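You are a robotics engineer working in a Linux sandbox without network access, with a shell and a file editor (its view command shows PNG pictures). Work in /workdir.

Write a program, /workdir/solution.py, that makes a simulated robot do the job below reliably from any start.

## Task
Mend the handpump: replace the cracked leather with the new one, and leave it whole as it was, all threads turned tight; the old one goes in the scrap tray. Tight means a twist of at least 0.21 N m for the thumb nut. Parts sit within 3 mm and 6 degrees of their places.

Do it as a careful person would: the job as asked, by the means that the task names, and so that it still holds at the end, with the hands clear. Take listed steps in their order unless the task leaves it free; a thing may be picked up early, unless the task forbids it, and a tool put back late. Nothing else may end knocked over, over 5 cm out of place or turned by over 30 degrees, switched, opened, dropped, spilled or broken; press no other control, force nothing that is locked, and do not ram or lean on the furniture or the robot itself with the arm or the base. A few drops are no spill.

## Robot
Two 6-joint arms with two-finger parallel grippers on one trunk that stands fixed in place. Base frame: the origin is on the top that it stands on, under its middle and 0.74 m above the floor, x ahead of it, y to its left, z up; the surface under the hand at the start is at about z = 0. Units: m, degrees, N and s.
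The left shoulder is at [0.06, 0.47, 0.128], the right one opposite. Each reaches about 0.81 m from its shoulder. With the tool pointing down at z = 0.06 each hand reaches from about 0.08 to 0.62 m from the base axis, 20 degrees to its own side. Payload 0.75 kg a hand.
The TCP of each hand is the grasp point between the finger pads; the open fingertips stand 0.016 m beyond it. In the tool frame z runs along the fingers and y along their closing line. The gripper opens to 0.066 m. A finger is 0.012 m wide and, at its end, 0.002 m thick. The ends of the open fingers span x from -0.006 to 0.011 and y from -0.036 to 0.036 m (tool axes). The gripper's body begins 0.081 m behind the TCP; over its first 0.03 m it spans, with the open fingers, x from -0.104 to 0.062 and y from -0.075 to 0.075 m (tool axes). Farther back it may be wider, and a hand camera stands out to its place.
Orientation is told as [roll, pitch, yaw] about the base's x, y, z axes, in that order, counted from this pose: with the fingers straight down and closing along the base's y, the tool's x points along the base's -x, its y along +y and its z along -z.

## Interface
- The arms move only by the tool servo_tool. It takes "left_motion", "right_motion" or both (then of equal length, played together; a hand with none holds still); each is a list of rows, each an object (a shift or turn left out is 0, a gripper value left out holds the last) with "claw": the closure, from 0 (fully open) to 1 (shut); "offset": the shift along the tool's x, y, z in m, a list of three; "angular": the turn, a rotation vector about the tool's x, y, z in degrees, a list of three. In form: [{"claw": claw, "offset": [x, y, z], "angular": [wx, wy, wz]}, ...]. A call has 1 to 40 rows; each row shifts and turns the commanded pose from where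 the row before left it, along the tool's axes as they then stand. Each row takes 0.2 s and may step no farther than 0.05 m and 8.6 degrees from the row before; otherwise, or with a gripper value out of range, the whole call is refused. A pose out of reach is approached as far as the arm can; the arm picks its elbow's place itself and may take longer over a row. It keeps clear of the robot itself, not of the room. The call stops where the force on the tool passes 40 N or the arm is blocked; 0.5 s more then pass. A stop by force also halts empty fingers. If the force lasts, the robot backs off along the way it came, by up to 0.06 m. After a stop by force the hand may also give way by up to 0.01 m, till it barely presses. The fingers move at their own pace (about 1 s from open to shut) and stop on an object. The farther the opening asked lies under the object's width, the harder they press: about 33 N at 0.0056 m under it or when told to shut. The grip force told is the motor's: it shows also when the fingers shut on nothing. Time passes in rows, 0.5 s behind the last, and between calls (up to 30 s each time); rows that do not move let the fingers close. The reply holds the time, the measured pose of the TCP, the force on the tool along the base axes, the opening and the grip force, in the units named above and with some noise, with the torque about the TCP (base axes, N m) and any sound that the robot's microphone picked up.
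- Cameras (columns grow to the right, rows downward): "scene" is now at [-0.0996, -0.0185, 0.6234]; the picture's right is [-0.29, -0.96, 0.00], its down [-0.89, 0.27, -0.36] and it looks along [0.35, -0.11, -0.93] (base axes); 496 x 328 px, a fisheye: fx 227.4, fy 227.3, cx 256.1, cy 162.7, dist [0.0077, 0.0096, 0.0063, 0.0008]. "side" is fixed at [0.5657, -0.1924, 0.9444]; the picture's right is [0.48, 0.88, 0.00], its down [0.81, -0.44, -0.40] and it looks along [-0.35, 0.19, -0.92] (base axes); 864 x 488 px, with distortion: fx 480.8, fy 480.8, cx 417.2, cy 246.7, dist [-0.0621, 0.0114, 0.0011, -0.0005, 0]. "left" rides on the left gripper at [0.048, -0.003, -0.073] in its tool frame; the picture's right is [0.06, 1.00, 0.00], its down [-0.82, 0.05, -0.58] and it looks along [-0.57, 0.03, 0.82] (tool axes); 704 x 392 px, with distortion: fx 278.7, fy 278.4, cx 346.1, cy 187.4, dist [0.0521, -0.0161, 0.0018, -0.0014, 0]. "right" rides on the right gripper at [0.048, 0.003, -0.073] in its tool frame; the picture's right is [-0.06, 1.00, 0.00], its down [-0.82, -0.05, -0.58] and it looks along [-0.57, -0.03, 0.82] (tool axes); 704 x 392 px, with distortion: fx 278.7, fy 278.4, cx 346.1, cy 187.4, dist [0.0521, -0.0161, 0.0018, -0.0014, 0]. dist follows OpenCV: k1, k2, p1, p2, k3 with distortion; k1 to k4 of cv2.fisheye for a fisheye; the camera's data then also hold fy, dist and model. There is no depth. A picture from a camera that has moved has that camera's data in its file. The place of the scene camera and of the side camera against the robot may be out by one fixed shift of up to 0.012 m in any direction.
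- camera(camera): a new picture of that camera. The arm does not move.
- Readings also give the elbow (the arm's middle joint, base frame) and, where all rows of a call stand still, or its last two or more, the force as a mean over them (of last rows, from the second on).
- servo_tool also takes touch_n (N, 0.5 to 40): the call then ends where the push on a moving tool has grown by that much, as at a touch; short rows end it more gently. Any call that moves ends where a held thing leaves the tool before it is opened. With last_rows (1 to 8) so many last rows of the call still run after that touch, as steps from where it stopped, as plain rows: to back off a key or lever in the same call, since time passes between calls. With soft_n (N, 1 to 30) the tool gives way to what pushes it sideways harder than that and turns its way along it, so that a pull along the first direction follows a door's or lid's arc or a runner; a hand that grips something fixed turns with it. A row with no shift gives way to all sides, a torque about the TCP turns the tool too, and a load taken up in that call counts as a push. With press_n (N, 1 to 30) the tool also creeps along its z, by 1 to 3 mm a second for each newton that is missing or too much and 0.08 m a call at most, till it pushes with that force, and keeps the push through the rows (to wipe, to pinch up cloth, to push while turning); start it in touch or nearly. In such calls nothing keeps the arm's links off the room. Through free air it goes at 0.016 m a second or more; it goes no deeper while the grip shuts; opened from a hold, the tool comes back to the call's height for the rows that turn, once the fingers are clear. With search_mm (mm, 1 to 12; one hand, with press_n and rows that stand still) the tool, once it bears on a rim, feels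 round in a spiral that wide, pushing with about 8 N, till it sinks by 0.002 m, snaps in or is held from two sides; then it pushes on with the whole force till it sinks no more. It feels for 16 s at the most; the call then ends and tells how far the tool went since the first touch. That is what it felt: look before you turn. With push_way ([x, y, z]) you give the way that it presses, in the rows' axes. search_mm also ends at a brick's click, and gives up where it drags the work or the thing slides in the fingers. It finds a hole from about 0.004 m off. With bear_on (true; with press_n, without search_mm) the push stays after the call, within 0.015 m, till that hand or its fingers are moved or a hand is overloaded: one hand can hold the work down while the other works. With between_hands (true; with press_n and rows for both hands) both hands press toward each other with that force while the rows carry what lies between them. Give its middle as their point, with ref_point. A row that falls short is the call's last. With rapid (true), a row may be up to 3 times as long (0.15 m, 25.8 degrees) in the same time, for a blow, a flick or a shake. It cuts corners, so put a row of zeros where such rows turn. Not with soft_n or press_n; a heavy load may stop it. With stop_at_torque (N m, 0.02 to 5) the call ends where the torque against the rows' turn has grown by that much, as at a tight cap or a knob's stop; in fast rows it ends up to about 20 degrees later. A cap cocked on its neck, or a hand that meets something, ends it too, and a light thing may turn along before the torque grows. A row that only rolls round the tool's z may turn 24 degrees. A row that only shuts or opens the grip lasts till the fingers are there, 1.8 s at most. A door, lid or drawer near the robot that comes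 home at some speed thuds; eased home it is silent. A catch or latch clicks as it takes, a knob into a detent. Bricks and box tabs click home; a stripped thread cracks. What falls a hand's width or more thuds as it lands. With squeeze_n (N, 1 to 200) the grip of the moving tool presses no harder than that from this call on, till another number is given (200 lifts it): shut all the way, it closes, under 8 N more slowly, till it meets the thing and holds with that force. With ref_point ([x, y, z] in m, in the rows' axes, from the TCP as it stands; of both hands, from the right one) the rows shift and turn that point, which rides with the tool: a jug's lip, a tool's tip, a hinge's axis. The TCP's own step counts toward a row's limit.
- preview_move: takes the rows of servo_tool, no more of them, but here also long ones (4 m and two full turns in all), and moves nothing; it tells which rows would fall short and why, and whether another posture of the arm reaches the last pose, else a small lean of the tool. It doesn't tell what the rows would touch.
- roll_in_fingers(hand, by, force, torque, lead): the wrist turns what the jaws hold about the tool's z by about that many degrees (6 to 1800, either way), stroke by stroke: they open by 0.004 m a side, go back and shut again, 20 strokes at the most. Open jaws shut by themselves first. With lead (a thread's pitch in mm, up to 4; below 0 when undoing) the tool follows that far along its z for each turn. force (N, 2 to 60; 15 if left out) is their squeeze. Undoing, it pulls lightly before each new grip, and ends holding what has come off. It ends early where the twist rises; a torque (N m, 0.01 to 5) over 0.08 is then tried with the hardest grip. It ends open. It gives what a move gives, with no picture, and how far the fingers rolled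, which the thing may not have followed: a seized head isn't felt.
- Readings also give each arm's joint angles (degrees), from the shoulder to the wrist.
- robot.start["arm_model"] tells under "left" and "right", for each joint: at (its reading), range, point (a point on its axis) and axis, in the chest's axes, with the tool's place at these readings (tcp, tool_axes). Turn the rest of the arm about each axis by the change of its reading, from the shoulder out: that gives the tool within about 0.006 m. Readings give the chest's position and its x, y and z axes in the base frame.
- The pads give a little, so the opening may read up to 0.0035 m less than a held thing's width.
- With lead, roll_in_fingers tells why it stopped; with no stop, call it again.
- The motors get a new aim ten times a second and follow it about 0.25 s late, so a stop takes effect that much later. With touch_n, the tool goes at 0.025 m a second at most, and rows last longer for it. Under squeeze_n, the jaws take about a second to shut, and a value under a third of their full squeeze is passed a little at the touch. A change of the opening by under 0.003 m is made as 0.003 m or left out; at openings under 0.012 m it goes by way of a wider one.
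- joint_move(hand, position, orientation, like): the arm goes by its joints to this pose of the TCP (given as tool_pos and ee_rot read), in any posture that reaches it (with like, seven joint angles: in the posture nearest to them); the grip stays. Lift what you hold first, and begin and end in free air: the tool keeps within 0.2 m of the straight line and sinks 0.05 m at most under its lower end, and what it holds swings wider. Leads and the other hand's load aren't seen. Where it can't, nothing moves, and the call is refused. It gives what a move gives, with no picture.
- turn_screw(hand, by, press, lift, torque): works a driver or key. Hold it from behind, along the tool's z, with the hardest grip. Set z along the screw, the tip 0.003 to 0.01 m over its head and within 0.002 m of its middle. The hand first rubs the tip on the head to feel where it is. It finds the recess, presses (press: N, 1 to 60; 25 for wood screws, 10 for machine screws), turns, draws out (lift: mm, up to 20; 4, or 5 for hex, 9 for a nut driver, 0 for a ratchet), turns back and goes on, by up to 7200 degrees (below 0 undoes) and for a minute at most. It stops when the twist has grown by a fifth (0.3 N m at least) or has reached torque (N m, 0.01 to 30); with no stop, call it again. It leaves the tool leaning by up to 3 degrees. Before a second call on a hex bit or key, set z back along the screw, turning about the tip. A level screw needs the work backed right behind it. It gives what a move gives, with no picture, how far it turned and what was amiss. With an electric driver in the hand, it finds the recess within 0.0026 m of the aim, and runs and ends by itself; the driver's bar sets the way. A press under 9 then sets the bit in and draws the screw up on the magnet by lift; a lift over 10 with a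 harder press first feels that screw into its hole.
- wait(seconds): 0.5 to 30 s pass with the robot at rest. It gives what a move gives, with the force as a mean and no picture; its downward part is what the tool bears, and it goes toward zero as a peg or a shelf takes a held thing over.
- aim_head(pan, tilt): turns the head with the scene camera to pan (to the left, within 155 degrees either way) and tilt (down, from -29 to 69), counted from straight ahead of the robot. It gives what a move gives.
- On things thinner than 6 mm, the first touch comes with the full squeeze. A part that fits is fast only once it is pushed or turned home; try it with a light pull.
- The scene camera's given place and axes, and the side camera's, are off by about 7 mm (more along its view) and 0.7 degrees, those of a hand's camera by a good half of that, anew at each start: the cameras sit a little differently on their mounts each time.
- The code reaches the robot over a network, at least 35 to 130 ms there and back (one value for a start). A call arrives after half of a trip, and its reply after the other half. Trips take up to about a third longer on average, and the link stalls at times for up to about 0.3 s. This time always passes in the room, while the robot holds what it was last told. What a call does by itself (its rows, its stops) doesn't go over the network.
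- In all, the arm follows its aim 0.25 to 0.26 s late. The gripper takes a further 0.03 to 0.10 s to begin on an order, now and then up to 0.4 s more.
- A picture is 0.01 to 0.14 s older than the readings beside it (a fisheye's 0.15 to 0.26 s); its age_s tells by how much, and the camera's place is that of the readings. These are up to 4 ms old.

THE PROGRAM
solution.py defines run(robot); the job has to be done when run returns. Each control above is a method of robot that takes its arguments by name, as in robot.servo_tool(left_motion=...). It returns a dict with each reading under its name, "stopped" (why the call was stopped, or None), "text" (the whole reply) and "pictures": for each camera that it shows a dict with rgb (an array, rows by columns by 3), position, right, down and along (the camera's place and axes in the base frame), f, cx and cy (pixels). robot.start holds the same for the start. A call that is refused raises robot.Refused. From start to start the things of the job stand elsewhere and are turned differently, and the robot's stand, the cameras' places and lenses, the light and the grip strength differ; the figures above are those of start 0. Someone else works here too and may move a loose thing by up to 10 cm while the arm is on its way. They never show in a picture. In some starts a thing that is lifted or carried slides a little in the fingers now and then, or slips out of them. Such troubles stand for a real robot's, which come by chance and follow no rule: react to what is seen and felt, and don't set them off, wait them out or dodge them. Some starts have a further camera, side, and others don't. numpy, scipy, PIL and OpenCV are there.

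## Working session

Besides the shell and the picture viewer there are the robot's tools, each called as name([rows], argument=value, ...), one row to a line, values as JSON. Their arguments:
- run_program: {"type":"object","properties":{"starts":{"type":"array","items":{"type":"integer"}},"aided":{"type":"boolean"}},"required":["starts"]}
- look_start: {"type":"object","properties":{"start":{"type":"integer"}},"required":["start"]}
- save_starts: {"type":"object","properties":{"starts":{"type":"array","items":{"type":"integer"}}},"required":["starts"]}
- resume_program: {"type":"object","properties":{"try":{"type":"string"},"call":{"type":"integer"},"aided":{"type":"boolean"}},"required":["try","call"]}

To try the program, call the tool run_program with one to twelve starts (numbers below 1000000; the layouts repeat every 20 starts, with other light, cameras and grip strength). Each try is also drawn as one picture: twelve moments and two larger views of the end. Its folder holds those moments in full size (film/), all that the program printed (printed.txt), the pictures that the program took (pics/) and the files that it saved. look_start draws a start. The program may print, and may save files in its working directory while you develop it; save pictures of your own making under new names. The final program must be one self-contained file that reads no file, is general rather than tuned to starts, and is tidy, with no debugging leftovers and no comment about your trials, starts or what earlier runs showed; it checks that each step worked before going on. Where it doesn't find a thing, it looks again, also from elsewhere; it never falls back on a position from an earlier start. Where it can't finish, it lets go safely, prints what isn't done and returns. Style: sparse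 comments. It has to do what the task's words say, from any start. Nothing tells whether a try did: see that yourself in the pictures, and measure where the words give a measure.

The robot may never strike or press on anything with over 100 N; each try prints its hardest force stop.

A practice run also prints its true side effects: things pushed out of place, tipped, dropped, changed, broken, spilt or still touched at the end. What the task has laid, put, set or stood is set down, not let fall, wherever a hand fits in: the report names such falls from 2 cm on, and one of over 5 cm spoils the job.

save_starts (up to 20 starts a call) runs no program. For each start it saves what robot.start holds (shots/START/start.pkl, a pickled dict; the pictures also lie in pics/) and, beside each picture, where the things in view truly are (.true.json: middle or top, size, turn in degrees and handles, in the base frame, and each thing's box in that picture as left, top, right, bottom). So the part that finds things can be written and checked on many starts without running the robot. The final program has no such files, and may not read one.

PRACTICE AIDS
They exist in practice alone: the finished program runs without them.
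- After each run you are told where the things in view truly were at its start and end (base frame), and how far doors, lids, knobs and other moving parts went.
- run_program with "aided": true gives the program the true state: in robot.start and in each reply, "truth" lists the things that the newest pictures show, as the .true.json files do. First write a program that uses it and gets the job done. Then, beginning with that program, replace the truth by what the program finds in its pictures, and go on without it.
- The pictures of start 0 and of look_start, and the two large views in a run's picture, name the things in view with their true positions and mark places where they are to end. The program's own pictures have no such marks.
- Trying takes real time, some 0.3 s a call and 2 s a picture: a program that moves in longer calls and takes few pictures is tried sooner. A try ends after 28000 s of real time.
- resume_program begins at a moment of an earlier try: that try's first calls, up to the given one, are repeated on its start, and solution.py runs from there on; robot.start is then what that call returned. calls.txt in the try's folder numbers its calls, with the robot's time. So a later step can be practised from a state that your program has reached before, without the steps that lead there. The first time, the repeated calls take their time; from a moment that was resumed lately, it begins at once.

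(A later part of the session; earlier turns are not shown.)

```bash
cd /workdir && cat src/g_job.py
```

```text
# ---------------------------------------------------------------- the job

ASIDE, LYING = 'aside', 'lying'
SNUG, TIGHT = 0.24, 0.31


class Job(Bench):
    def places(self, thing, goal):
        """Poses where a thing may be put for this goal, each with a cost, the cheapest first."""
        if goal is self.tray:
            return [(0, pose(self.tray.frame[:3, 3] + TRAY_FLOOR * Z))]
        if goal is not ASIDE and goal is not LYING:
            return [(0, goal)]
        base, view = self.rig.base(), self.overview
        spots = apply(base, [(x, y, 0) for x in np.arange(0.1, 0.52, 0.02) for y in np.arange(-0.4, 0.54, 0.02)])
        bare = cKDTree(view.grid[view.layer(TABLE, 0) < 0.3]).query(spots)[0] > thing.radius + 0.04
        points = self.obstacles(thing)
        low, high = (cKDTree(points[points[:, 2] > height, :2]).query(spots[:, :2])[0] - thing.radius for height in (-1, 0.1))
        cramped = np.maximum(0.06 - low, 0) + np.maximum(0.11 - high, 0)
        if goal is LYING:
            poses = [(cost, pose(turn=spin('z', angle)) @ thing.laid(turn)) for cost, turn in thing.recoveries() for angle in (-120, 120)]
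        else:
            poses = [(0.01 * abs(angle), pose(turn=spin('z', angle))) for angle in ([0] if thing.round else range(-180, 180, 30))]
        options = []
        for k in np.flatnonzero(bare & (low > 0.03) & (high > 0.06) & (spots[:, 0] < WALL_X - thing.radius - 0.08))[::3 if goal is LYING else 1]:
            inward = (apply(base, self.nearest_arm(spots[k]).chain.shoulder) - spots[k])[:2]
            cost = 20 * norm(spots[k]) + 20 * abs(norm(inward) - 0.38) + 150 * cramped[k]
            spot = pose(spots[k], spin('z', heading(inward) if goal is LYING else 0))
            options += [(cost + more, spot @ frame) for more, frame in poses]
        return sorted(options, key=lambda option: option[0])

    def hover(self, thing, place, points):
        """How far over a place a thing is well clear of what sticks up there."""
        under = points[np.linalg.norm(points[:, :2] - place[:2, 3], axis=1) < min(thing.radius, 0.028), 2]
        return max(under.max(initial=0) - place[2, 3] + 0.013, 0.035)

    def grips(self, thing):
        """The tool's poses in the thing's frame that may hold it, each with a cost."""
        grip = thing.grip
        leans = sorted({*grip.leans, *(-lean for lean in grip.leans)})
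        rolls, sides = ((0,), (0,)) if thing.round else (range(-20, 21, 10), (0, 180))
        for lean, roll, side in itertools.product(leans, rolls, sides):
            turn = spin('z', side) @ rot(roll * X) @ spin('y', lean) @ DOWN
            yield 0.2 * np.hypot(lean, 1.3 * roll), pose(grip.height * Z, turn) @ pose(-np.array(grip.pad))

    def grasp(self, thing, grip):
        """The tool's pose for a grip, with the fingertips kept off what the thing lies on."""
        tool = thing.frame @ grip
        if thing.seated or (thing is self.leather and self.on_peg):
            return tool
        return shifted(tool, max(thing.foot + 0.0008 - Hull(finger_shape(thing.grip.opening)).lowest(tool), 0) * Z)

    def way_in(self, thing, tool, rise):
        """From how far and from where the hand comes to a thing: from above, but along the fingers to a fallen one."""
        return (0.045 + thing.grip.width / 2, -tool[:3, 2]) if thing.fallen else (rise, Z)

    def best_place(self, space, thing, grip, places, least=-np.inf):
        """The score and pose of the best place for a thing held by this grip, if it beats the least."""
        best = least, None
        for cost, place in places:
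            if BEST - cost <= best[0] + 0.5:
                break
            rise = self.hover(thing, place, space.points)
            for turn in thing.spins() if thing.symmetric or tilt(place) < 5 else [pose()]:
                tool = place @ turn @ grip
                if tilt(place) > 5 and (abs(tool[2, 1]) > 0.14 or tool[2, 2] > -0.5):
                    continue
                score = space.rate(tool, rise) - cost
                if thing.fallen and score > best[0]:
                    score = min(score, space.rate(tool, *self.way_in(thing, tool, rise)) - cost)
                if score > best[0]:
                    best = score, place @ turn
                if best[0] > BEST - cost - 0.5:
                    break
        return best

    def plan(self, thing, goal):
        """The arm and the grip that serve best both where the thing lies and where it is to go, and that place; or None."""
        points, places, options = self.obstacles(thing), self.places(thing, goal), []
        rise, start = self.hover(thing, thing.frame, points), thing.frame
        if thing.round and tilt(start) > 8:
            level_line = unit(np.cross(Z, start[:3, 2]))
            start = start @ pose(turn=spin('z', heading(start[:3, :3].T @ level_line) - 90))
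        for arm in self.arms:
            space = Space(arm, points, thing.grip.opening)
            for cost, grip in self.grips(thing):
                rated = []
                for turn in thing.spins():
                    tool = start @ turn @ grip
                    if tool[2, 2] > -0.61:
                        continue
                    grasp, askew = self.grasp(thing, inv(thing.frame) @ tool), abs(tool[2, 1]) * thing.round
                    if askew < 0.1 or (thing.symmetric and grasp[2, 3] - tool[2, 3] < 0.003):
                        rated.append((space.rate(grasp, *self.way_in(thing, tool, rise)) - 15 * askew, tool))
                if rated:
                    score, tool = max(rated, key=lambda option: option[0])
                    options.append((score - cost, space, inv(thing.frame) @ tool))
        best = -np.inf, None
        for score, space, grip in sorted(options, key=lambda option: -option[0]):
            if score + BEST <= best[0] + 0.5 or score == -np.inf:
                break
            end, place = self.best_place(space, thing, grip, places, best[0] - score)
            if place is not None:
                best = score + end, (space.arm, grip, place)
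        return best[1]

    def choose(self, thing, goal):
        """Picks the arm, the grip and the next stop of a thing on its way to the goal.

        A fallen thing is first stood up or turned round. What no grip brings all the way is first set down within reach.
        """
        for stop in (goal, ASIDE) if not thing.fallen else (LYING,) if thing.symmetric else (ASIDE, LYING):
            found = self.plan(thing, stop)
            if found:
                thing.bound_for = stop
                return found[:2]
        thing.lost, thing.mistakes = not thing.seated, thing.mistakes + 1
        raise Trouble(f'no hand can bring the {thing.name} there')

    def see(self, arm, thing):
        """Makes sure of a thing by sight. The cracked leather is too dark for that against the iron and the fingers."""
        faint = thing is self.cracked and (thing.seated or thing.holder)
        if not (self.look(arm, thing) or faint or self.look(arm, thing)):
            thing.lost = not thing.holder
            thing.mistakes += thing.lost
            raise Trouble(f'the {thing.name} is not seen where it should be')

    def take(self, thing, arm, grip):
        rise, planned = self.hover(thing, thing.frame, self.obstacles(thing)), thing.frame
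        far, way = self.way_in(thing, thing.frame @ grip, rise)
        arm.open(thing.grip.opening)
        self.travel(arm, arm.joints_for(shifted(self.grasp(thing, grip), far * way)))
        for distance in (far, 0.016, 0.003):
            arm.settle(shifted(self.grasp(thing, grip), distance * way), *((3, 4, 2) if distance == far else (1, 2, 1.2)))
            self.see(arm, thing)
            if norm(gap(thing.frame, planned)[:3]) > 0.012:
                raise Trouble(f'the {thing.name} has moved')
        arm.settle(self.grasp(thing, grip), 0.8, 1.0, 1.0)
        arm.open(0, thing.grip.squeeze)
        if not -0.005 < arm.opening - thing.grip.width < 0.003:
            arm.open(thing.grip.opening)
            raise Trouble(f'the grip on the {thing.name} failed')
        start = thing.frame
        arm.hold(thing)
        self.on_peg &= thing is not self.leather
        while thing.pose[2, 3] < start[2, 3] + rise - 0.004:
            if arm.push(shifted(arm.tool(), (start[2, 3] + rise - thing.pose[2, 3]) * Z), 0.005, 16) > 0.004:
                arm.push(start @ inv(thing.frame))
                self.release(arm, rise)
                raise Trouble(f'the {thing.name} does not come off')
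            self.see(arm, thing)

    def release(self, arm, rise):
        arm.relax()
        opening, (far, way) = arm.held.grip.opening, self.way_in(arm.held, arm.tool(), rise)
        thing = arm.let_go()
        self.found(thing, thing.frame if thing.fallen else pose((*thing.frame[:2, 3], thing.foot), upright(thing.frame)))
        arm.open(opening)
        arm.rise(0.018, way)
        thing.lost = not (self.look(arm, thing) or self.look(arm, thing))
        arm.rise(far - 0.018, way)

    def over(self, thing, place, height):
        """The tool's pose that holds a thing so high over its place."""
        if thing.round and tilt(place) < 5:
            place = pose(place[:3, 3], upright(thing.pose))
        return shifted(place, height * Z) @ inv(thing.frame)

    def thread(self, arm, thing, place, entry):
        """Lines the held thing up just over the pin or studs and dips it onto them, anew if it drifts off."""
        point = apply(thing.frame, FLANGE_HEIGHT * Z * (thing is self.barrel))

        def depth():
            return place[2, 3] + entry - thing.pose[2, 3]

        def off_by(limit):
            aligned = arm.raised(self.over(thing, place, entry), np.clip(-depth(), 0, 0.006))
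            miss = gap(aligned @ pose(point), arm.tool() @ pose(point))
            return depth() < 0.001 and norm(miss[:2]) + (0.0007 * abs(miss[5]) - 0.0005) * (not thing.round) > limit

        arm.settle(self.over(thing, place, entry + 0.007), 1, 2, point=point)
        self.see(arm, thing)
        for attempt in range(9):
            arm.settle(arm.raised(self.over(thing, place, entry), 0.003), 0.45, 1.5, 0.7, point)
            self.see(arm, thing)
            if attempt > 4 or not off_by(0.0006 + 0.0001 * attempt):
                limit = 0.0016 if attempt < 8 else np.inf
                arm.dip(lambda: depth() > 0.003 or off_by(limit))
                if not off_by(limit):
                    break
        if depth() < 0.002:
            arm.feel_in()

    def put(self, arm, thing, goal, entry=0.0):
        """Sets the held thing down. From `entry` over its place on, it has to slide over a pin or the studs."""
        space = Space(arm, self.obstacles(), thing.grip.opening, margin=0.3)
        _, place = self.best_place(space, thing, inv(thing.frame), self.places(thing, goal))
        if place is None:
            raise Trouble(f'the {arm.hand} hand cannot bring the {thing.name} there')
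        rise = self.hover(thing, place, space.points)
        if goal is self.tray:
            self.travel(arm, arm.joints_for(arm.raised(place @ inv(thing.frame), 0.09)))
            self.see(arm, goal)
            place = pose(self.places(thing, goal)[0][1][:3, 3], place)
        self.travel(arm, arm.joints_for(shifted(place, rise * Z) @ inv(thing.frame)))
        check, planned = self.see if entry else self.look, thing.frame
        check(arm, thing)
        if tilt(inv(planned) @ thing.frame) > 6:
            raise Trouble(f'the {thing.name} has turned in the fingers')
        arm.settle(self.over(thing, place, rise if entry else 0.012 + 0.004 * thing.misses), 2)
        check(arm, thing)
        if entry:
            self.thread(arm, thing, place, entry)
        beyond, slack = (0.004, 0.003) if entry else (0.008, 0.008 + 0.002 * thing.misses)
        short = arm.push(self.over(thing, place, -beyond)) - beyond
        if thing is self.barrel and entry and short > slack:
            arm.feel_in()
            short = arm.push(self.over(thing, place, -beyond)) - beyond
        if short > slack:
            arm.move(self.over(thing, place, rise), 0.005, free=False)
            raise Trouble(f'the {thing.name} does not go down into its place')
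        if thing is self.barrel and (entry or self.stroke):
            standing, home = thing.pose, shifted(arm.tool(), -(self.stroke + 0.005) * Z)
            self.set_stroke(arm.push(home, 0.003 if self.stroke else 0.0015, 22) - 0.005)
            thing.frame = inv(arm.tool()) @ standing
        if entry:
            thing.frame = inv(arm.tool()) @ pose(place[:3, 3], thing.pose)
        self.release(arm, rise)
        if goal is self.tray:
            goal.lost = thing.lost = True

    def arrived(self, thing, goal):
        if thing.holder or thing.lost:
            return False
        if goal is ASIDE:
            return thing.foot < 0.008
        if goal is self.tray:
            return (np.abs(apply(inv(goal.frame), thing.frame[:3, 3])) < [0.04, 0.03, 0.015]).all()
        return thing.seated and thing.frame[2, 3] < goal[2, 3] + 0.0025

    def carry(self, thing, goal, entry=0.0):
        """Brings a thing to its goal from wherever it is. After two misses it is set down and taken anew."""
        for _ in range(5):
            for item in (goal, thing):
                if isinstance(item, Thing) and item.lost:
                    self.seek(item)
            if self.arrived(thing, goal):
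                thing.misses = 0
                return
            if not thing.holder:
                self.take(thing, *self.choose(thing, goal))
            elif thing.misses % 3 == 2 and thing.bound_for is goal:
                thing.bound_for = ASIDE
            try:
                self.put(thing.holder, thing, thing.bound_for, entry * (thing.bound_for is goal))
            except Trouble:
                thing.misses += 1
                raise
        raise Trouble(f'the {thing.name} does not stay in its place')

    def astride(self, arm, nut, height, twist):
        """The lean and the joint readings of the most upright pose that reaches over a nut's stud."""
        point = np.r_[nut.frame[:2, 3], nut.frame[2, 3] + nut.grip.height + height]
        outward = unit((point - arm.frames(arm.joints)[0][:3, 3]) * [1, 1, 0])
        for lean in range(30):
            joints = arm.joints_for(pose(point, rot(lean * np.cross(outward, Z)) @ DOWN) @ pose(-np.array(nut.grip.pad)))
            if joints is not None and arm.chain.room(np.r_[joints[:5], 0]) > 11:
                return lean, np.r_[joints[:5], twist]
        return np.inf, None

    def centre(self, arm, nut, height, *margins):
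        joints = self.astride(arm, nut, height, arm.joints[5])[1]
        if joints is None:
            raise Trouble(f'the {arm.hand} arm does not reach the {nut.name}')
        arm.settle(arm.frames(joints)[6], *margins)

    def straddle(self, nut):
        """Brings the hand that reaches it best over a nut on its stud. Tells the arm, and how far its wrist may turn either way."""
        arm = min(self.arms, key=lambda arm: (self.astride(arm, nut, 0, 0)[0], arm is not self.nearest_arm(nut.frame[:3, 3])))
        arm.open(nut.grip.opening)
        self.travel(arm, self.astride(arm, nut, 0.036, np.clip(arm.joints[5], -110, 110))[1])
        self.see(arm, nut)
        self.centre(arm, nut, 0.012, 1.5, 2, 1.5)
        self.centre(arm, nut, 0, 1.5, 2, 1.5)
        return arm, 165 if arm.joints[4] < 92 else 122

    def wind_back(self, arm, nut, angle):
        """Opens the fingers round a nut and turns the wrist back. Tells how high the nut stands over the flange."""
        arm.open(nut.grip.opening)
        self.centre(arm, nut, 0, 2.5, 2, 2)
        if arm.twist(angle, stop_at_torque=0.3):
            arm.relax()
            raise Trouble(f'the {arm.hand} hand met something at the {nut.name}')
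        self.centre(arm, nut, 0, 1.2)
        self.see(arm, nut)
        self.centre(arm, nut, 0, 0.7)
        return nut.frame[2, 3] - FLANGE_TOP

    def clasp(self, arm, nut):
        """Shuts the fingers on a nut, and again if that draws the hand off its height."""
        for _ in range(4):
            arm.open(0)
            if abs(apply(arm.tool(), nut.grip.pad)[2] - nut.frame[2, 3] - nut.grip.height) < 0.003:
                return
            arm.open(nut.grip.opening)
            self.centre(arm, nut, 0, 0.7)
        raise Trouble(f'the grip on the {nut.name} failed')

    def turn(self, arm, nut, angle, pace, **options):
        """Turns the gripped nut until the wrist stands at an angle. Tells what stopped it, if anything."""
        stop = arm.twist(angle, pace, **options)
        if stop:
            arm.relax()
        if arm.opening < 0.8 * nut.grip.width or norm((apply(arm.tool(), nut.grip.pad) - nut.frame[:3, 3])[:2]) > 0.005:
            arm.open(FULL_OPENING)
            raise Trouble(f'the fingers lost the {nut.name}')
        return stop

    def leave(self, arm, nut):
        arm.open(nut.grip.opening)
        self.centre(arm, nut, 0.01, 2.5, 3, 2)
        arm.twist(np.clip(arm.aim[5] * arm.chain.sense, -110, 110))
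        self.centre(arm, nut, 0.03, 3, 4, 2)

    def undo(self, nut):
        """Turns a nut back until it rises no more or comes up with the hand. One that binds high on its stud is gripped anew."""
        (arm, end), heights = self.straddle(nut), [-1.0, -1.0]
        while heights[-1] < THREAD - 0.002 or heights[-1] - heights[-2] > 0.35 * PITCH * end / 180:
            if len(heights) > 20:
                raise Trouble(f'the {nut.name} does not come undone')
            heights.append(self.wind_back(arm, nut, end))
            self.clasp(arm, nut)
            arm.relax()
            start = arm.tool()[2, 3]
            self.turn(arm, nut, end - 30, 10)
            if heights[-1] < 0.003 or abs(arm.torque) < 0.15:
                self.turn(arm, nut, -end, 20)
            if heights[-1] > THREAD - 0.003 and arm.tool()[2, 3] > start + 0.003:
                arm.push(pose((*arm.tool()[:2, 3], start + 0.001), arm.tool()), force=6)
                arm.relax()
                break
        self.leave(arm, nut)

    def run_down(self, nut):
        """Starts a nut on its thread and turns it down to just over the flange, which one nut alone would tip."""
        arm, end = self.straddle(nut)
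        for _ in range(20):
            height = self.wind_back(arm, nut, -end)
            left = (height - 0.0008) / PITCH * 360
            if left > 30:
                self.clasp(arm, nut)
                if height > THREAD - 0.0015:
                    arm.push(shifted(arm.tool(), -0.001 * Z), 0.001, 5)
                stop = self.turn(arm, nut, min(left - end, end), 20 if height > 0.003 else 10, stop_at_torque=0.15)
            if left < 2 * end or (stop and height < 0.003):
                return self.leave(arm, nut)
        raise Trouble(f'the {nut.name} does not go down its thread')

    def tighten(self, nut, ease=0):
        """Turns a nut on in small steps until it is tight, then back by `ease`. Tells how far it had to go."""
        arm, end = self.straddle(nut)
        for stroke in range(6):
            if self.wind_back(arm, nut, -end) > 0.003:
                raise Trouble(f'the {nut.name} stands too high')
            self.clasp(arm, nut)
            angle, twist, snug = -end, 0.0, 0
            while angle < end:
                angle += 2 if twist > 0.1 or angle < 6 - end else 7
                self.turn(arm, nut, angle, 4, rest=3)
                twist = (twist + arm.torque) / 2
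                snug = snug + 1 if twist > SNUG else 0
                if twist > (SNUG if ease else TIGHT) or snug > 6:
                    arm.twist(angle - 1.5)
                    if ease:
                        self.wind_back(arm, nut, ease)
                        self.clasp(arm, nut)
                        self.turn(arm, nut, 0, 10)
                    self.leave(arm, nut)
                    return angle + end + 2 * end * stroke
        raise Trouble(f'the {nut.name} does not get tight')

    def tighten_evenly(self):
        """Tightens the nuts in turn until one is found to be tight already.

        The first nut tips the barrel against the other, so it is eased again to let the barrel sit flat.
        """
        self.tighten(self.nuts[1], 75)
        for visit, nut in enumerate(self.nuts * 3):
            if self.tighten(nut) < 25 and visit > 1:
                return
        raise Trouble('the thumb nuts do not stay tight')

    def remove(self, nut):
        if nut.lost:
            self.seek(nut)
        if nut.seated:
            self.undo(nut)
        self.carry(nut, ASIDE)

    def restore(self, nut):
        self.carry(nut, shifted(self.seats[nut], THREAD * Z), STUD_TOP - FLANGE_TOP - THREAD)
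        self.run_down(nut)

    def restore_barrel(self):
        self.carry(self.barrel, self.seats[self.barrel], STUD_TOP - BARREL_FOOT - FLANGE_HEIGHT)
        self.sight_barrel()

    def back_off(self):
        for arm in self.arms:
            if Space(arm, self.obstacles(), arm.opening, arm.held).clearance(arm.joints) < 0.012:
                arm.rise(0.03)

    def persist(self, step, *arguments):
        for _ in range(9):
            try:
                return step(*arguments)
            except Trouble as trouble:
                print('Trying again:', trouble)
            with contextlib.suppress(Trouble):
                self.back_off()
        return step(*arguments)

    def steps(self):
        seats = self.seats
        return [('find the new leather', self.seek, self.leather),
                ('find the scrap tray', self.seek, self.tray),
                *((f'take off the {nut.name}', self.remove, nut) for nut in self.nuts),
                ('lift off the barrel', self.carry, self.barrel, ASIDE),
                ('take off the weight', self.carry, self.weight, ASIDE),
                ('lay the cracked leather in the tray', self.carry, self.cracked, self.tray),
                ('fit the new leather', self.carry, self.leather, seats[self.leather], PIN_TOP - SEAT_TOP),
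                ('put the weight back', self.carry, self.weight, seats[self.weight], PIN_TOP - SEAT_TOP - LEATHER_HEIGHT),
                ('put the barrel back', self.restore_barrel),
                *((f'screw on the {nut.name}', self.restore, nut) for nut in self.nuts),
                ('tighten the thumb nuts', self.tighten_evenly)]

    def give_up(self):
        """Sets down what a hand holds and takes the hands away, as far as that can be done."""
        for arm in self.arms:
            with contextlib.suppress(Trouble):
                self.back_off()
                if arm.held:
                    self.persist(lambda: arm.held and self.put(arm, arm.held, ASIDE))
            with contextlib.suppress(Trouble):
                self.park(arm)


def run(robot):
    job = Job(robot)
    steps = job.steps()
    try:
        job.survey()
        while steps:
            job.persist(*steps[0][1:])
            steps.pop(0)
        for arm in job.arms:
            job.persist(job.park, arm)
        print('The pump is mended.')
    except Trouble as trouble:
        print(f'Stopped: {trouble}. Not done:', '; '.join(step[0] for step in steps) or 'take the hands away')
        job.give_up()
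```

```bash
cd /workdir && cat src/b_world.py src/b_xfind.py; cat dev/upset.py dev/dbg.py
```

```text
# ---------------------------------------------------------------- shapes of the things
# The pump's frame: on the table under the valve's pin, x away from the spout, y along the studs.
# Each part's frame is the middle of its underside.

STUD_Y, STUD_TOP, PIN_TOP, SEAT_TOP, BARREL_FOOT, FLANGE_TOP = 0.064, 0.159, 0.064, 0.042, 0.030, 0.142
LEATHER_HEIGHT, NUT_HEIGHT, HANDLE_HEIGHT, PEG_SHOULDER, TRAY_FLOOR = 0.005, 0.016, 0.1397, 0.020, 0.004
FLANGE_HEIGHT, THREAD, PITCH, STROKE, FINGERTIP, WALL_X = 0.1028, 0.008, 0.00125, 0.04, 0.0166, 0.39


def lozenge(middle, end):
    """Outline of a flange: a round middle and a round ear at each stud."""
    bend = np.arcsin((middle - end) / STUD_Y)
    arcs = [(middle, 0, -bend, bend), (end, STUD_Y, bend, np.pi - bend),
            (middle, 0, np.pi - bend, np.pi + bend), (end, -STUD_Y, np.pi + bend, 2 * np.pi - bend)]
    return np.array([(radius * np.cos(a), y + radius * np.sin(a))
                     for radius, y, first, last in arcs for a in np.linspace(first, last, 11 if y else 6)])


def disc(radius, z0, z1, colour, edges='tbs', at=(0, 0), **more):
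    return Solid(circle(radius, *at, 36 if radius > 0.006 else 16), z0, z1, colour, edges, **more)


def dot(radius, z, colour, at=(0, 0)):
    return disc(radius, z, z + 1e-4, colour, 't', at)


def rod(radius, z0, z1, tip, colour, tip_colour, at=(0, 0)):
    return [disc(radius, z0, z1 - 0.002, colour, 's', at),
            disc(radius, z1 - 0.002, z1, tip_colour, 't', at, top=circle(tip, *at, 16))]


def level(height):
    """The frame for a solid that lies along x."""
    return pose(height * Z, rot(90 * Y))


def block(x0, x1, y, z0, z1):
    return Solid(box(x0, x1, -y, y), z0, z1, 'finger', '')


def finger_shape(opening):
    solids = []
    for side in (-1, 1):
        def section(x0, x1, y0, y1):
            return box(x0, x1, *sorted((side * (opening / 2 + y0), side * (opening / 2 + y1))))
        waist = section(-0.0173, 0.0181, 0.0043, 0.0222)
        solids += [Solid(waist, -0.03, FINGERTIP, 'finger', 'ts', top=section(-0.0013, 0.0087, 0, 0.0018)),
                   Solid(section(-0.03, 0.026, 0.007, 0.03), -0.085, -0.03, 'finger', '', top=waist),
                   Solid(section(0.01, 0.032, 0.005, 0.028), -0.068, -0.05, 'finger', '')]
    return solids


def barrel_shape(stroke):
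    return [disc(0.029, 0, FLANGE_HEIGHT, 'red', 's'),
            Solid(lozenge(0.0307, 0.0146), FLANGE_HEIGHT, 0.1114, 'red'),
            *(dot(0.0051, 0.1114, 'hole', at) for at in STUDS),
            disc(0.008, -0.058, -0.025, 'red', 's', frame=level(0.0836)),
            disc(0.008, 0, 0.023, 'red', '', frame=pose((-0.0665, 0, 0.062), rot(20 * Y))),
            disc(0.0095, 0.1114, 0.12, 'brass', ''),
            disc(0.003, 0.12, HANDLE_HEIGHT + stroke, 'steel', ''),
            disc(0.0091, -0.0315, 0.0315, 'wood', 's', frame=level(HANDLE_HEIGHT + stroke))]


def leather_shape(colour):
    return [disc(0.022, 0, LEATHER_HEIGHT, colour, 't'), dot(0.0036, LEATHER_HEIGHT, 'bore')]


def moved(solids, frame):
    """The solids as they lie in the frame's outer frame."""
    out = [copy.copy(solid) for solid in solids]
    for solid in out:
        solid.low, solid.high = apply(frame, solid.low), apply(frame, solid.high)
        solid.along, solid.normals = solid.along @ frame[:3, :3].T, solid.normals @ frame[:3, :3].T
        solid.offsets = solid.offsets + solid.normals @ frame[:3, 3]
    return out


def unshaded(solids):
    """The solids with all their edges and their sides as bright as their ends, as when a brass part lies tipped over."""
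    out = [copy.copy(solid) for solid in solids]
    for solid in out:
        solid.edges, solid.colours = 'tbs', solid.colours[[1, 1]]
    return out


def skin(solids):
    """Points all over the solids' faces."""
    points = []
    for solid in solids:
        run = np.r_[0, np.cumsum(np.linalg.norm(solid.along, axis=1))]
        height = norm(solid.high[0] - solid.low[0])
        pitch = np.clip(run[-1] / 40, 0.003, 0.016)
        index = np.interp(np.arange(0, run[-1], pitch), run, np.arange(len(run)))
        rings = [solid.at(index, index * 0 + share) for share in np.linspace(0, 1, int(height / max(pitch, 0.006)) + 2)]
        middle = solid.high.mean(0)
        shares = np.arange(0, 1, max(pitch, 0.006) / np.linalg.norm(solid.high - middle, axis=1).max())
        points += rings + [middle + (rings[-1] - middle) * share for share in shares]
    points = np.vstack(points)
    return points[np.unique(np.round(points / 0.003), axis=0, return_index=True)[1]]


STUDS = (0, STUD_Y), (0, -STUD_Y)
BARREL_SIDES = [(x, side * y, z) for x, y, z in ((-0.79, 0.47, 0.39), (-0.6, 0.73, -0.33), (0.97, 0.24, -0.03)) for side in (-1, 1)]
BASE = [Solid(box(-0.0797, 0.0596, -0.1096, 0.1096), 0.001, 0.0172, 'wood'),
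        Solid([(-0.0748, 0), (-0.0627, -0.0095), (-0.0627, 0.0095)], 0.0172, 0.0173, 'paint', 't'),
        Solid(lozenge(0.0398, 0.0148), 0.019, 0.0292, 'iron'),
        disc(0.036, 0.0292, 0.034, 'iron', ''),
        disc(0.017, 0.0292, SEAT_TOP, 'brass', 't', side='shade'),
        *(dot(0.0033, SEAT_TOP, 'bore', apply(pose(turn=rot((30 + 60 * k) * Z)), 0.0095 * X)[:2]) for k in range(6)),
        *rod(0.0028, SEAT_TOP, PIN_TOP, 0.0017, 'knurl', 'brass'),
        *(solid for at in STUDS for solid in rod(0.0037, 0.0292, STUD_TOP, 0.0029, 'steel', 'thread', at))]
NUT = [disc(0.0083, 0, 0.006, 'brass', 'u', side='shade'), disc(0.0148, 0.006, NUT_HEIGHT, 'brass', 'tsu', side='knurl'),
       dot(0.0043, NUT_HEIGHT, 'bore'), disc(0.0043, -1e-4, 0, 'bore', 'u')]
WEIGHT = [disc(0.016, 0, 0.007, 'brass', 'tu', side='shade'), disc(0.009, 0.007, 0.024, 'brass', 'ts', side='knurl'),
          dot(0.0034, 0.024, 'bore'), disc(0.0034, -1e-4, 0, 'bore', 'u')]
PEG_BOARD = [Solid(box(-0.03, 0.03, -0.028, 0.028), 0, 0.0084, 'wood'), disc(0.008, 0.0084, PEG_SHOULDER, 'wood', ''),
             disc(0.003, PEG_SHOULDER, 0.024, 'wood', '')]
TRAY = [Solid(box(-0.051, 0.051, -0.04, 0.04), 0, TRAY_FLOOR, 'tin', 't'),
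        *(Solid(box(-length, length, width - 0.0025, width), 0, 0.025, 'tin', 't', frame=pose(turn=rot(angle * Z)))
          for length, width, angles in ((0.05, 0.044, (0, 180)), (0.039, 0.0547, (90, 270))) for angle in angles)]
LEAFLET = [Solid(box(-0.095, 0.096, -0.211, 0.211), 0, 0.262, 'paper', top=box(0.056, 0.058, -0.211, 0.211))]
MUG = [disc(0.04, 0, 0.086, 'paper', 'ts')]
HAND = [block(-0.03, 0.032, 0.076, -0.125, -0.079), block(-0.065, -0.03, 0.02, -0.135, -0.095),
        block(-0.11, -0.055, 0.023, -0.14, -0.09), block(-0.03, 0.04, 0.035, -0.225, -0.125),
        block(0.03, 0.064, 0.018, -0.09, -0.057), block(-0.034, -0.03, 0.04, -0.135, -0.093)]
FOREARM = [block(-0.04, 0.04, 0.04, -0.03, 0.32)]
TRUNK = [disc(0.045, 0, 0.03, 'finger'), disc(0.025, 0, 0.4, 'finger', top=circle(0.025, -0.08)),
         *(disc(radius, 0, 0.11, 'finger', at=(x, y)) for radius, x in ((0.11, 0.06), (0.09, -0.08)) for y in (-0.47, 0.47))]


# ---------------------------------------------------------------- finding things by their colours

TABLE, RED, WARM, GREY, PALE = range(5)
UNSEEN = 0.6, 0.1, 0.1, 0.1, 0.1


def tones(colours):
    """How much each colour is the table's, red, warm (wood, brass, leather), grey and pale, each from 0 to 1."""
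    def above(value, edge, width):
        return np.clip((value - edge) / width + 0.5, 0, 1)
    r, g, b = np.moveaxis(np.asarray(colours, np.float32) + 5, -1, 0)
    cool = (b - r) / (r + g + b)
    table, hot = above(cool, 0.1, 0.05), above(-cool, 0.1, 0.07)
    red, plain = hot * above((r - g) / (r - b + 1e-3), 0.8, 0.15), 1 - table - hot
    return np.stack([table, red, hot - red, 0.99 * plain, plain * above(g, 140, 40)], -1)


def balanced(picture):
    """A picture's colours without the cast that shows on the table."""
    colours = picture.smooth
    bluish = colours[colours[..., 2] > 1.1 * colours[..., 0] + 5]
    if len(bluish) < 0.02 * picture.size.prod():
        return colours
    return colours * np.median(unit(np.array(COLOURS['table'])) / unit(bluish + 1), 0)


def strays(picture, camera, known, solids):
    """The three likeliest points on the known bodies that are hidden by something with these solids' colours."""
    pixels = np.stack(np.meshgrid(*(np.arange(0, size, 3) for size in picture.size)), -1)
    rays, hues = picture.rays(pixels.reshape(-1, 2)), unit(balanced(picture)[::3, ::3].reshape(-1, 3) + 3)
    depth, expected, _ = cast(known, rays)
    own = {tuple(colour) for solid in solids for colour in solid.colours}
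    unlike = np.min([np.linalg.norm(hues - unit(np.array(colour)), axis=1) for colour in own], 0)
    odd = np.zeros(len(rays), np.float32)
    for colour in set(map(tuple, expected[np.isfinite(depth) & (depth > 0.15)])) - own - {COLOURS['paper']}:
        here = (expected == colour).all(1) & np.isfinite(depth)
        odd[here] = np.linalg.norm(hues[here] - np.median(hues[here], 0), axis=1) > unlike[here] + 0.02
    odd = odd.reshape(pixels.shape[:2])
    score, points = ((cv2.GaussianBlur(odd, (0, 0), 3) - cv2.GaussianBlur(odd, (0, 0), 9)).ravel() * np.isfinite(depth)), []
    while len(points) < 3 and score.max() > 0.15:
        best = score.argmax()
        points.append(apply(camera, rays[best] * depth[best]))
        score[rays @ rays[best] > np.cos(0.07)] = 0
    return points


def corners(solids):
    return np.vstack([ring for solid in solids for ring in (solid.low, solid.high)])


def marks(solids, eye, pitch):
    """Points that show from the eye on a thing and on the table at its foot, and the tone to expect at each."""
    shadow = corners(solids)
    shadow = eye + (shadow - eye) * eye[2] / np.maximum(eye[2] - shadow[:, 2:], 0.3 * eye[2])
    spans = [np.arange(np.floor(low / pitch) - 3, np.ceil(high / pitch) + 4) * pitch
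             for low, high in zip(shadow.min(0)[:2], shadow.max(0)[:2])]
    grid = np.stack(np.meshgrid(*spans, [0]), -1)[:, :, 0]
    points = grid.reshape(-1, 3)
    rays = unit(points - eye)
    depth, colour, which = cast([(solids, pose(-eye))], rays)
    hit = which >= 0
    points[hit] = eye + rays[hit] * depth[hit, None]
    from_any, from_foot = (cv2.distanceTransform(np.uint8(~part).reshape(grid.shape[:2]), cv2.DIST_L2, 3).ravel()
                           for part in (hit, hit & (points[:, 2] < 0.07)))
    keep = hit | ((from_any > 1.2) & (from_foot < 3))
    return points[keep], tones(colour[keep]).argmax(1)


class TopView:
    """A picture's tones laid out over the table, within `reach` of a place. Known bodies are left out."""

    def __init__(self, picture, camera, middle, reach, cell, known=()):
        self.picture, self.camera, self.middle, self.cell = picture, camera, np.r_[middle[:2], 0], cell
        steps = np.arange(-reach, reach, cell)
        self.grid = np.stack(np.meshgrid(steps, steps, [0]), -1)[:, :, 0] + self.middle
        self.layers, self.tones = {}, tones(balanced(picture))
        paper = np.uint8(self.tones[..., PALE] > 0.5)
        cv2.drawContours(paper, cv2.findContours(paper, cv2.RETR_EXTERNAL, cv2.CHAIN_APPROX_SIMPLE)[0], -1, 1, cv2.FILLED)
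        self.tones[..., PALE] = paper
        hidden = np.zeros_like(paper)
        for solids, frame in known:
            for solid in solids:
                seen = apply(frame, skin([solid]))
                seen = seen[seen[:, 2] > 0.3 * np.linalg.norm(seen, axis=1)]
                if len(seen):
                    cv2.fillConvexPoly(hidden, cv2.convexHull(picture.pixels(seen).astype(np.int32)), 1)
        self.tones[cv2.dilate(hidden, np.ones((3, 3))) > 0] = UNSEEN

    def layer(self, tone, height):
        if (tone, height) not in self.layers:
            pixels = self.picture.pixels(apply(inv(self.camera), self.grid + height * Z)).astype(np.float32)
            self.layers[tone, height] = cv2.remap(self.tones[..., tone].copy(), pixels, None, cv2.INTER_LINEAR, borderValue=UNSEEN[tone])
        return self.layers[tone, height]

    def score(self, solids, pitch):
        points, expected = marks(solids, self.camera[:3, 3] - self.middle, pitch)
        heights, counts = np.round(points[:, 2] / 0.015) * 0.015, np.bincount(expected)
        weights = counts[expected] ** -0.5 / np.sqrt(counts).sum()
        cells = np.round(points[:, :2] / self.cell).astype(int)
        half, score = np.abs(cells).max(), 0
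        for tone, height in set(zip(expected, heights)):
            chosen, kernel = (expected == tone) & (heights == height), np.zeros((2 * half + 1,) * 2, np.float32)
            np.add.at(kernel, tuple(cells[chosen].T[::-1] + half), weights[chosen])
            score += cv2.filter2D(self.layer(tone, height), -1, kernel, borderType=cv2.BORDER_CONSTANT)
        return score

    def find(self, solids, stances):
        """The three best places for a thing on the table: for each, the likely poses with their scores from 0 to 1."""
        size = np.ptp(corners(solids)[:, :2], axis=0).min()
        scores = [np.array([self.score(moved(solids, stance), max(size / 12, self.cell)) for stance in side]) for side in stances]
        best, places = np.vstack(scores).max(0), []
        for _ in range(3):
            near = np.linalg.norm(self.grid - self.grid.reshape(-1, 3)[best.argmax()], axis=-1) < 0.7 * size
            poses = []
            for side, score in zip(stances, scores):
                local = score[:, near] * (best[near] > 0)
                tops = local.max(1)
                tops *= tops >= np.maximum(np.roll(tops, 1), np.roll(tops, -1))
                poses += [(tops[k], shifted(side[k], self.grid[near][local[k].argmax()])) for k in np.argsort(-tops)[:3]]
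            places.append(sorted(poses, key=lambda option: -option[0]))
            best[near] = 0
        return places


def headings(first, last, step):
    return [pose(turn=rot(angle * Z)) for angle in range(first, last, step)]

# ======== dev only: lays things on their side or head
def upset(self, thing, leans):
    own = thing.recoveries
    for lean in leans:
        if thing.lost: self.seek(thing)
        thing.recoveries = lambda: [(0, spin('y', lean))]
        try:
            found = self.plan(thing, LYING)
            if not found: print('no plan to upset', thing.name, lean); break
            self.take(thing, *found[:2]); self.put(thing.holder, thing, LYING)
        except Trouble as e:
            print('upset failed', thing.name, e)
            if thing.holder: self.put(thing.holder, thing, ASIDE)
            break
        finally: thing.recoveries = own
        note('UPSET', thing.name, lean, truth(thing.name))
    thing.lost = True
    thing.frame = pose((*thing.frame[:2, 3] + 0.02, 0))
_found = Bench.found
def found(self, thing, frame):
    _found(self, thing, frame); note('found', thing.name, mm(frame[:3, 3]), 'tilt %.0f' % np.degrees(np.arccos(np.clip(frame[2, 2], -1, 1))), 'seated' * thing.seated, truth(thing.name))
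Bench.found = found
_steps = Job.steps
def steps(self):
    s = _steps(self); odd = int(abs(self.rig.reply['right_tool_pos'][0]) * 1e4) % 2
    plan = ((95,), (95, 155), (100,)) if odd else ((95, 155), (60,), (100, 170))
    print('upsets', plan)
    return s[:6] + [('upset', upset, self, t, p) for t, p in zip((*self.nuts, self.weight), plan)] + s[8:-1]
Job.steps = steps


# ======== dev only
import pickle, time, os, traceback
np.set_printoptions(precision=2, suppress=True, linewidth=220)
LOG, TRACE, JOB, DEPTH, LOG0 = [], [], [], [0], []
def mm(g): return (np.asarray(g) * ([1e3, 1e3, 1e3, 1, 1, 1] if len(g) == 6 else 1e3)).round(1)
def note(*a): TRACE.append('#%d %s%s' % (len(LOG), ' ' * DEPTH[0], ' '.join(map(str, a))))
_call = Rig.call
def call(self, name, **kw):
    r = _call(self, name, **kw)
    LOG.append((name, kw, {k: ({c: {a: b for a, b in p.items() if a != 'rgb'} for c, p in v.items()} if k == 'pictures' else v) for k, v in r.items()}))
    if 'text' in r and name != 'camera':
        ex = [l for l in r['text'].split('\n') if not any(l.startswith(k) for k in ('clock', 'left_', 'right_', 'chest', 'head', 'left joints allow', 'right joints allow', 'stops so far'))]
        if ex or r['stopped']: note('!!', name, ' | '.join(ex)[:400])
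    return r
Rig.call = call
def truth(name):
    for n, kw, r in LOG[::-1][:3]:
        if r.get('truth'):
            c = [t['centre'] for t in LOG0[0] if 'plunger' in t['name']][0]
            return ' '.join('T%s%s' % (tuple(int(round(x)) for x in 1e3 * np.r_[np.subtract(t['centre'], c)[:2], t['foot_top_z'][0]]), t['tilt'] or '') for t in r['truth'] if name.replace('left ', '').replace('right ', '') in t['name'] and 'foot_top_z' in t)
def brief(a): return getattr(a, 'name', None) or getattr(a, 'hand', None) or (mm(a[:3, 3]) if getattr(a, 'shape', 0) == (4, 4) else a if isinstance(a, (int, float, str)) else getattr(a, '__name__', ''))
def wrapm(cls, name, after=None, before=True):
    f = getattr(cls, name)
    def g(self, *a, **k):
        n = len(LOG)
        if before: note(name, *map(brief, a), 't=%.0f' % JOB[0].rig.reply['clock']); DEPTH[0] += 1
        try: r = f(self, *a, **k)
        except Trouble as e:
            if before: note('TROUBLE', e)
            raise
        finally: DEPTH[0] -= before
        if after: after(self, r, len(LOG) - n, *a, **k)
        return r
    setattr(cls, name, g)
def st(arm):
    r = arm.rig.reply
    return 'F%s T%s w%.1f g%.0f' % (r[arm.hand + '_wrist_force'], r[arm.hand + '_ft_torque'], arm.opening * 1e3, r[arm.hand + '_grasp_force'])
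for n in ('survey', 'seek', 'scan', 'take', 'put', 'carry', 'undo', 'run_down', 'tighten', 'sight_barrel'):
    if hasattr(Job, n): wrapm(Job, n)
wrapm(Job, 'plan', lambda s, r, n, *a: note('plan', brief(a[1]), r and (r[0].hand, 'lean %.0f' % np.degrees(np.arccos(np.clip(-r[1][2, 2], -1, 1))), mm(r[2][:3, 3]))), False)
wrapm(Bench, 'drive', lambda s, r, n, arm, goal: note('drive', arm.hand, n, mm(arm.tool()[:3, 3]), 'miss', mm(gap(arm.frames(goal)[6], arm.tool())[:3]), 'q', arm.joints.round(), 'bias', arm.bias[1:5].round(2), 'drag', arm.drag[1:3].round(2)), False)
wrapm(Arm, 'settle', lambda s, r, n, goal, *a, point=(0, 0, 0), **k: note('settle', n, mm(gap(goal @ pose(point), s.tool() @ pose(point)))), False)
wrapm(Arm, 'open', lambda s, r, n, w, *a: note('open', w, st(s)), False)
wrapm(Arm, 'twist', lambda s, r, n, w, *a, **k: note('twist %.0f -> %.1f aim %.1f' % (w, s.joints[5] * s.chain.sense, s.aim[5] * s.chain.sense), st(s), r), False)
wrapm(Arm, 'feel_in', lambda s, r, n: note('feel_in at', mm(s.held.pose[:3, 3]), st(s)), False)
wrapm(Arm, 'dip', lambda s, r, n, d: note('dip', n, 'at', mm(s.held.pose[:3, 3]), st(s)), False)
_push, _move = Arm.push, Arm.move
def push(self, goal, *a, **k):
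    rows = []
    def move(s, g, *a, **k):
        r = _move(s, g, *a, **k); e = gap(g, s.tool()) * 1e3
        rows.append('%.1f/%.1f/%.1f/%.0f' % ((s.tool()[2, 3] - goal[2, 3]) * 1e3, -e[2], norm(e[:2]), s.force)); return r
    Arm.move = move
    try: return _push(self, goal, *a, **k)
    finally: Arm.move = _move; note('push h/lag/side/F', *rows)
Arm.push = push
_fit, _learn, _look = Bench.fit, Rig.learn, Bench.study
def fit(self, picture, camera, arm, thing, frame, cover):
    f = _fit(self, picture, camera, arm, thing, frame, cover)
    p = arm.tool() @ f.frame if thing.holder else f.frame
    note(' fit', thing.name, 's%.2f n%d u%.1f' % (f.support, f.count, f.surprise), 'd', mm(gap(f.frame, frame)), 'at', mm(p[:3, 3]), 'tilt %.1f' % tilt(p), truth(thing.name) or '')
    return f
def learn(self, predict, fit_with, accept):
    def fw(*a):
        f = fit_with(*a); note(' learn', predict.__name__, 's%.2f n%d u%.1f' % (f.support, f.count, f.surprise), mm(gap(f.frame, f.start)), '' if accept(f) else 'NO'); return f
    return _learn(self, predict, fw, accept)
def look(self, picture, arm, *things):
    r = _look(self, picture, arm, *things)
    LOG[-1][2]['dev'] = dict(hand=arm.hand, cam=arm.camera(), mount=arm.mount(), opening=arm.opening, base=self.rig.base(), things=[(t.name, t.pose, t.lost, t.seated, bool(t.holder)) for t in self.things])
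    return r
Bench.fit, Rig.learn, Bench.study = fit, learn, look
_init = Job.__init__
def init(self, robot): JOB.append(self); LOG0.append(robot.start.get('truth')); _init(self, robot)
Job.__init__ = init
_run = run
def run(robot):
    try: _run(robot)
    except Exception: note(traceback.format_exc().replace("\n", " | ")[-600:]); print(traceback.format_exc()[-700:])
    finally:
        open('trace.txt', 'w').write('\n'.join(TRACE) + '\n'); pickle.dump(LOG, open('log.pkl', 'wb'))
        print('calls', len(LOG), 'pictures', sum(n == 'camera' for n, _, _ in LOG), 'cpu %.0f' % time.process_time())
```

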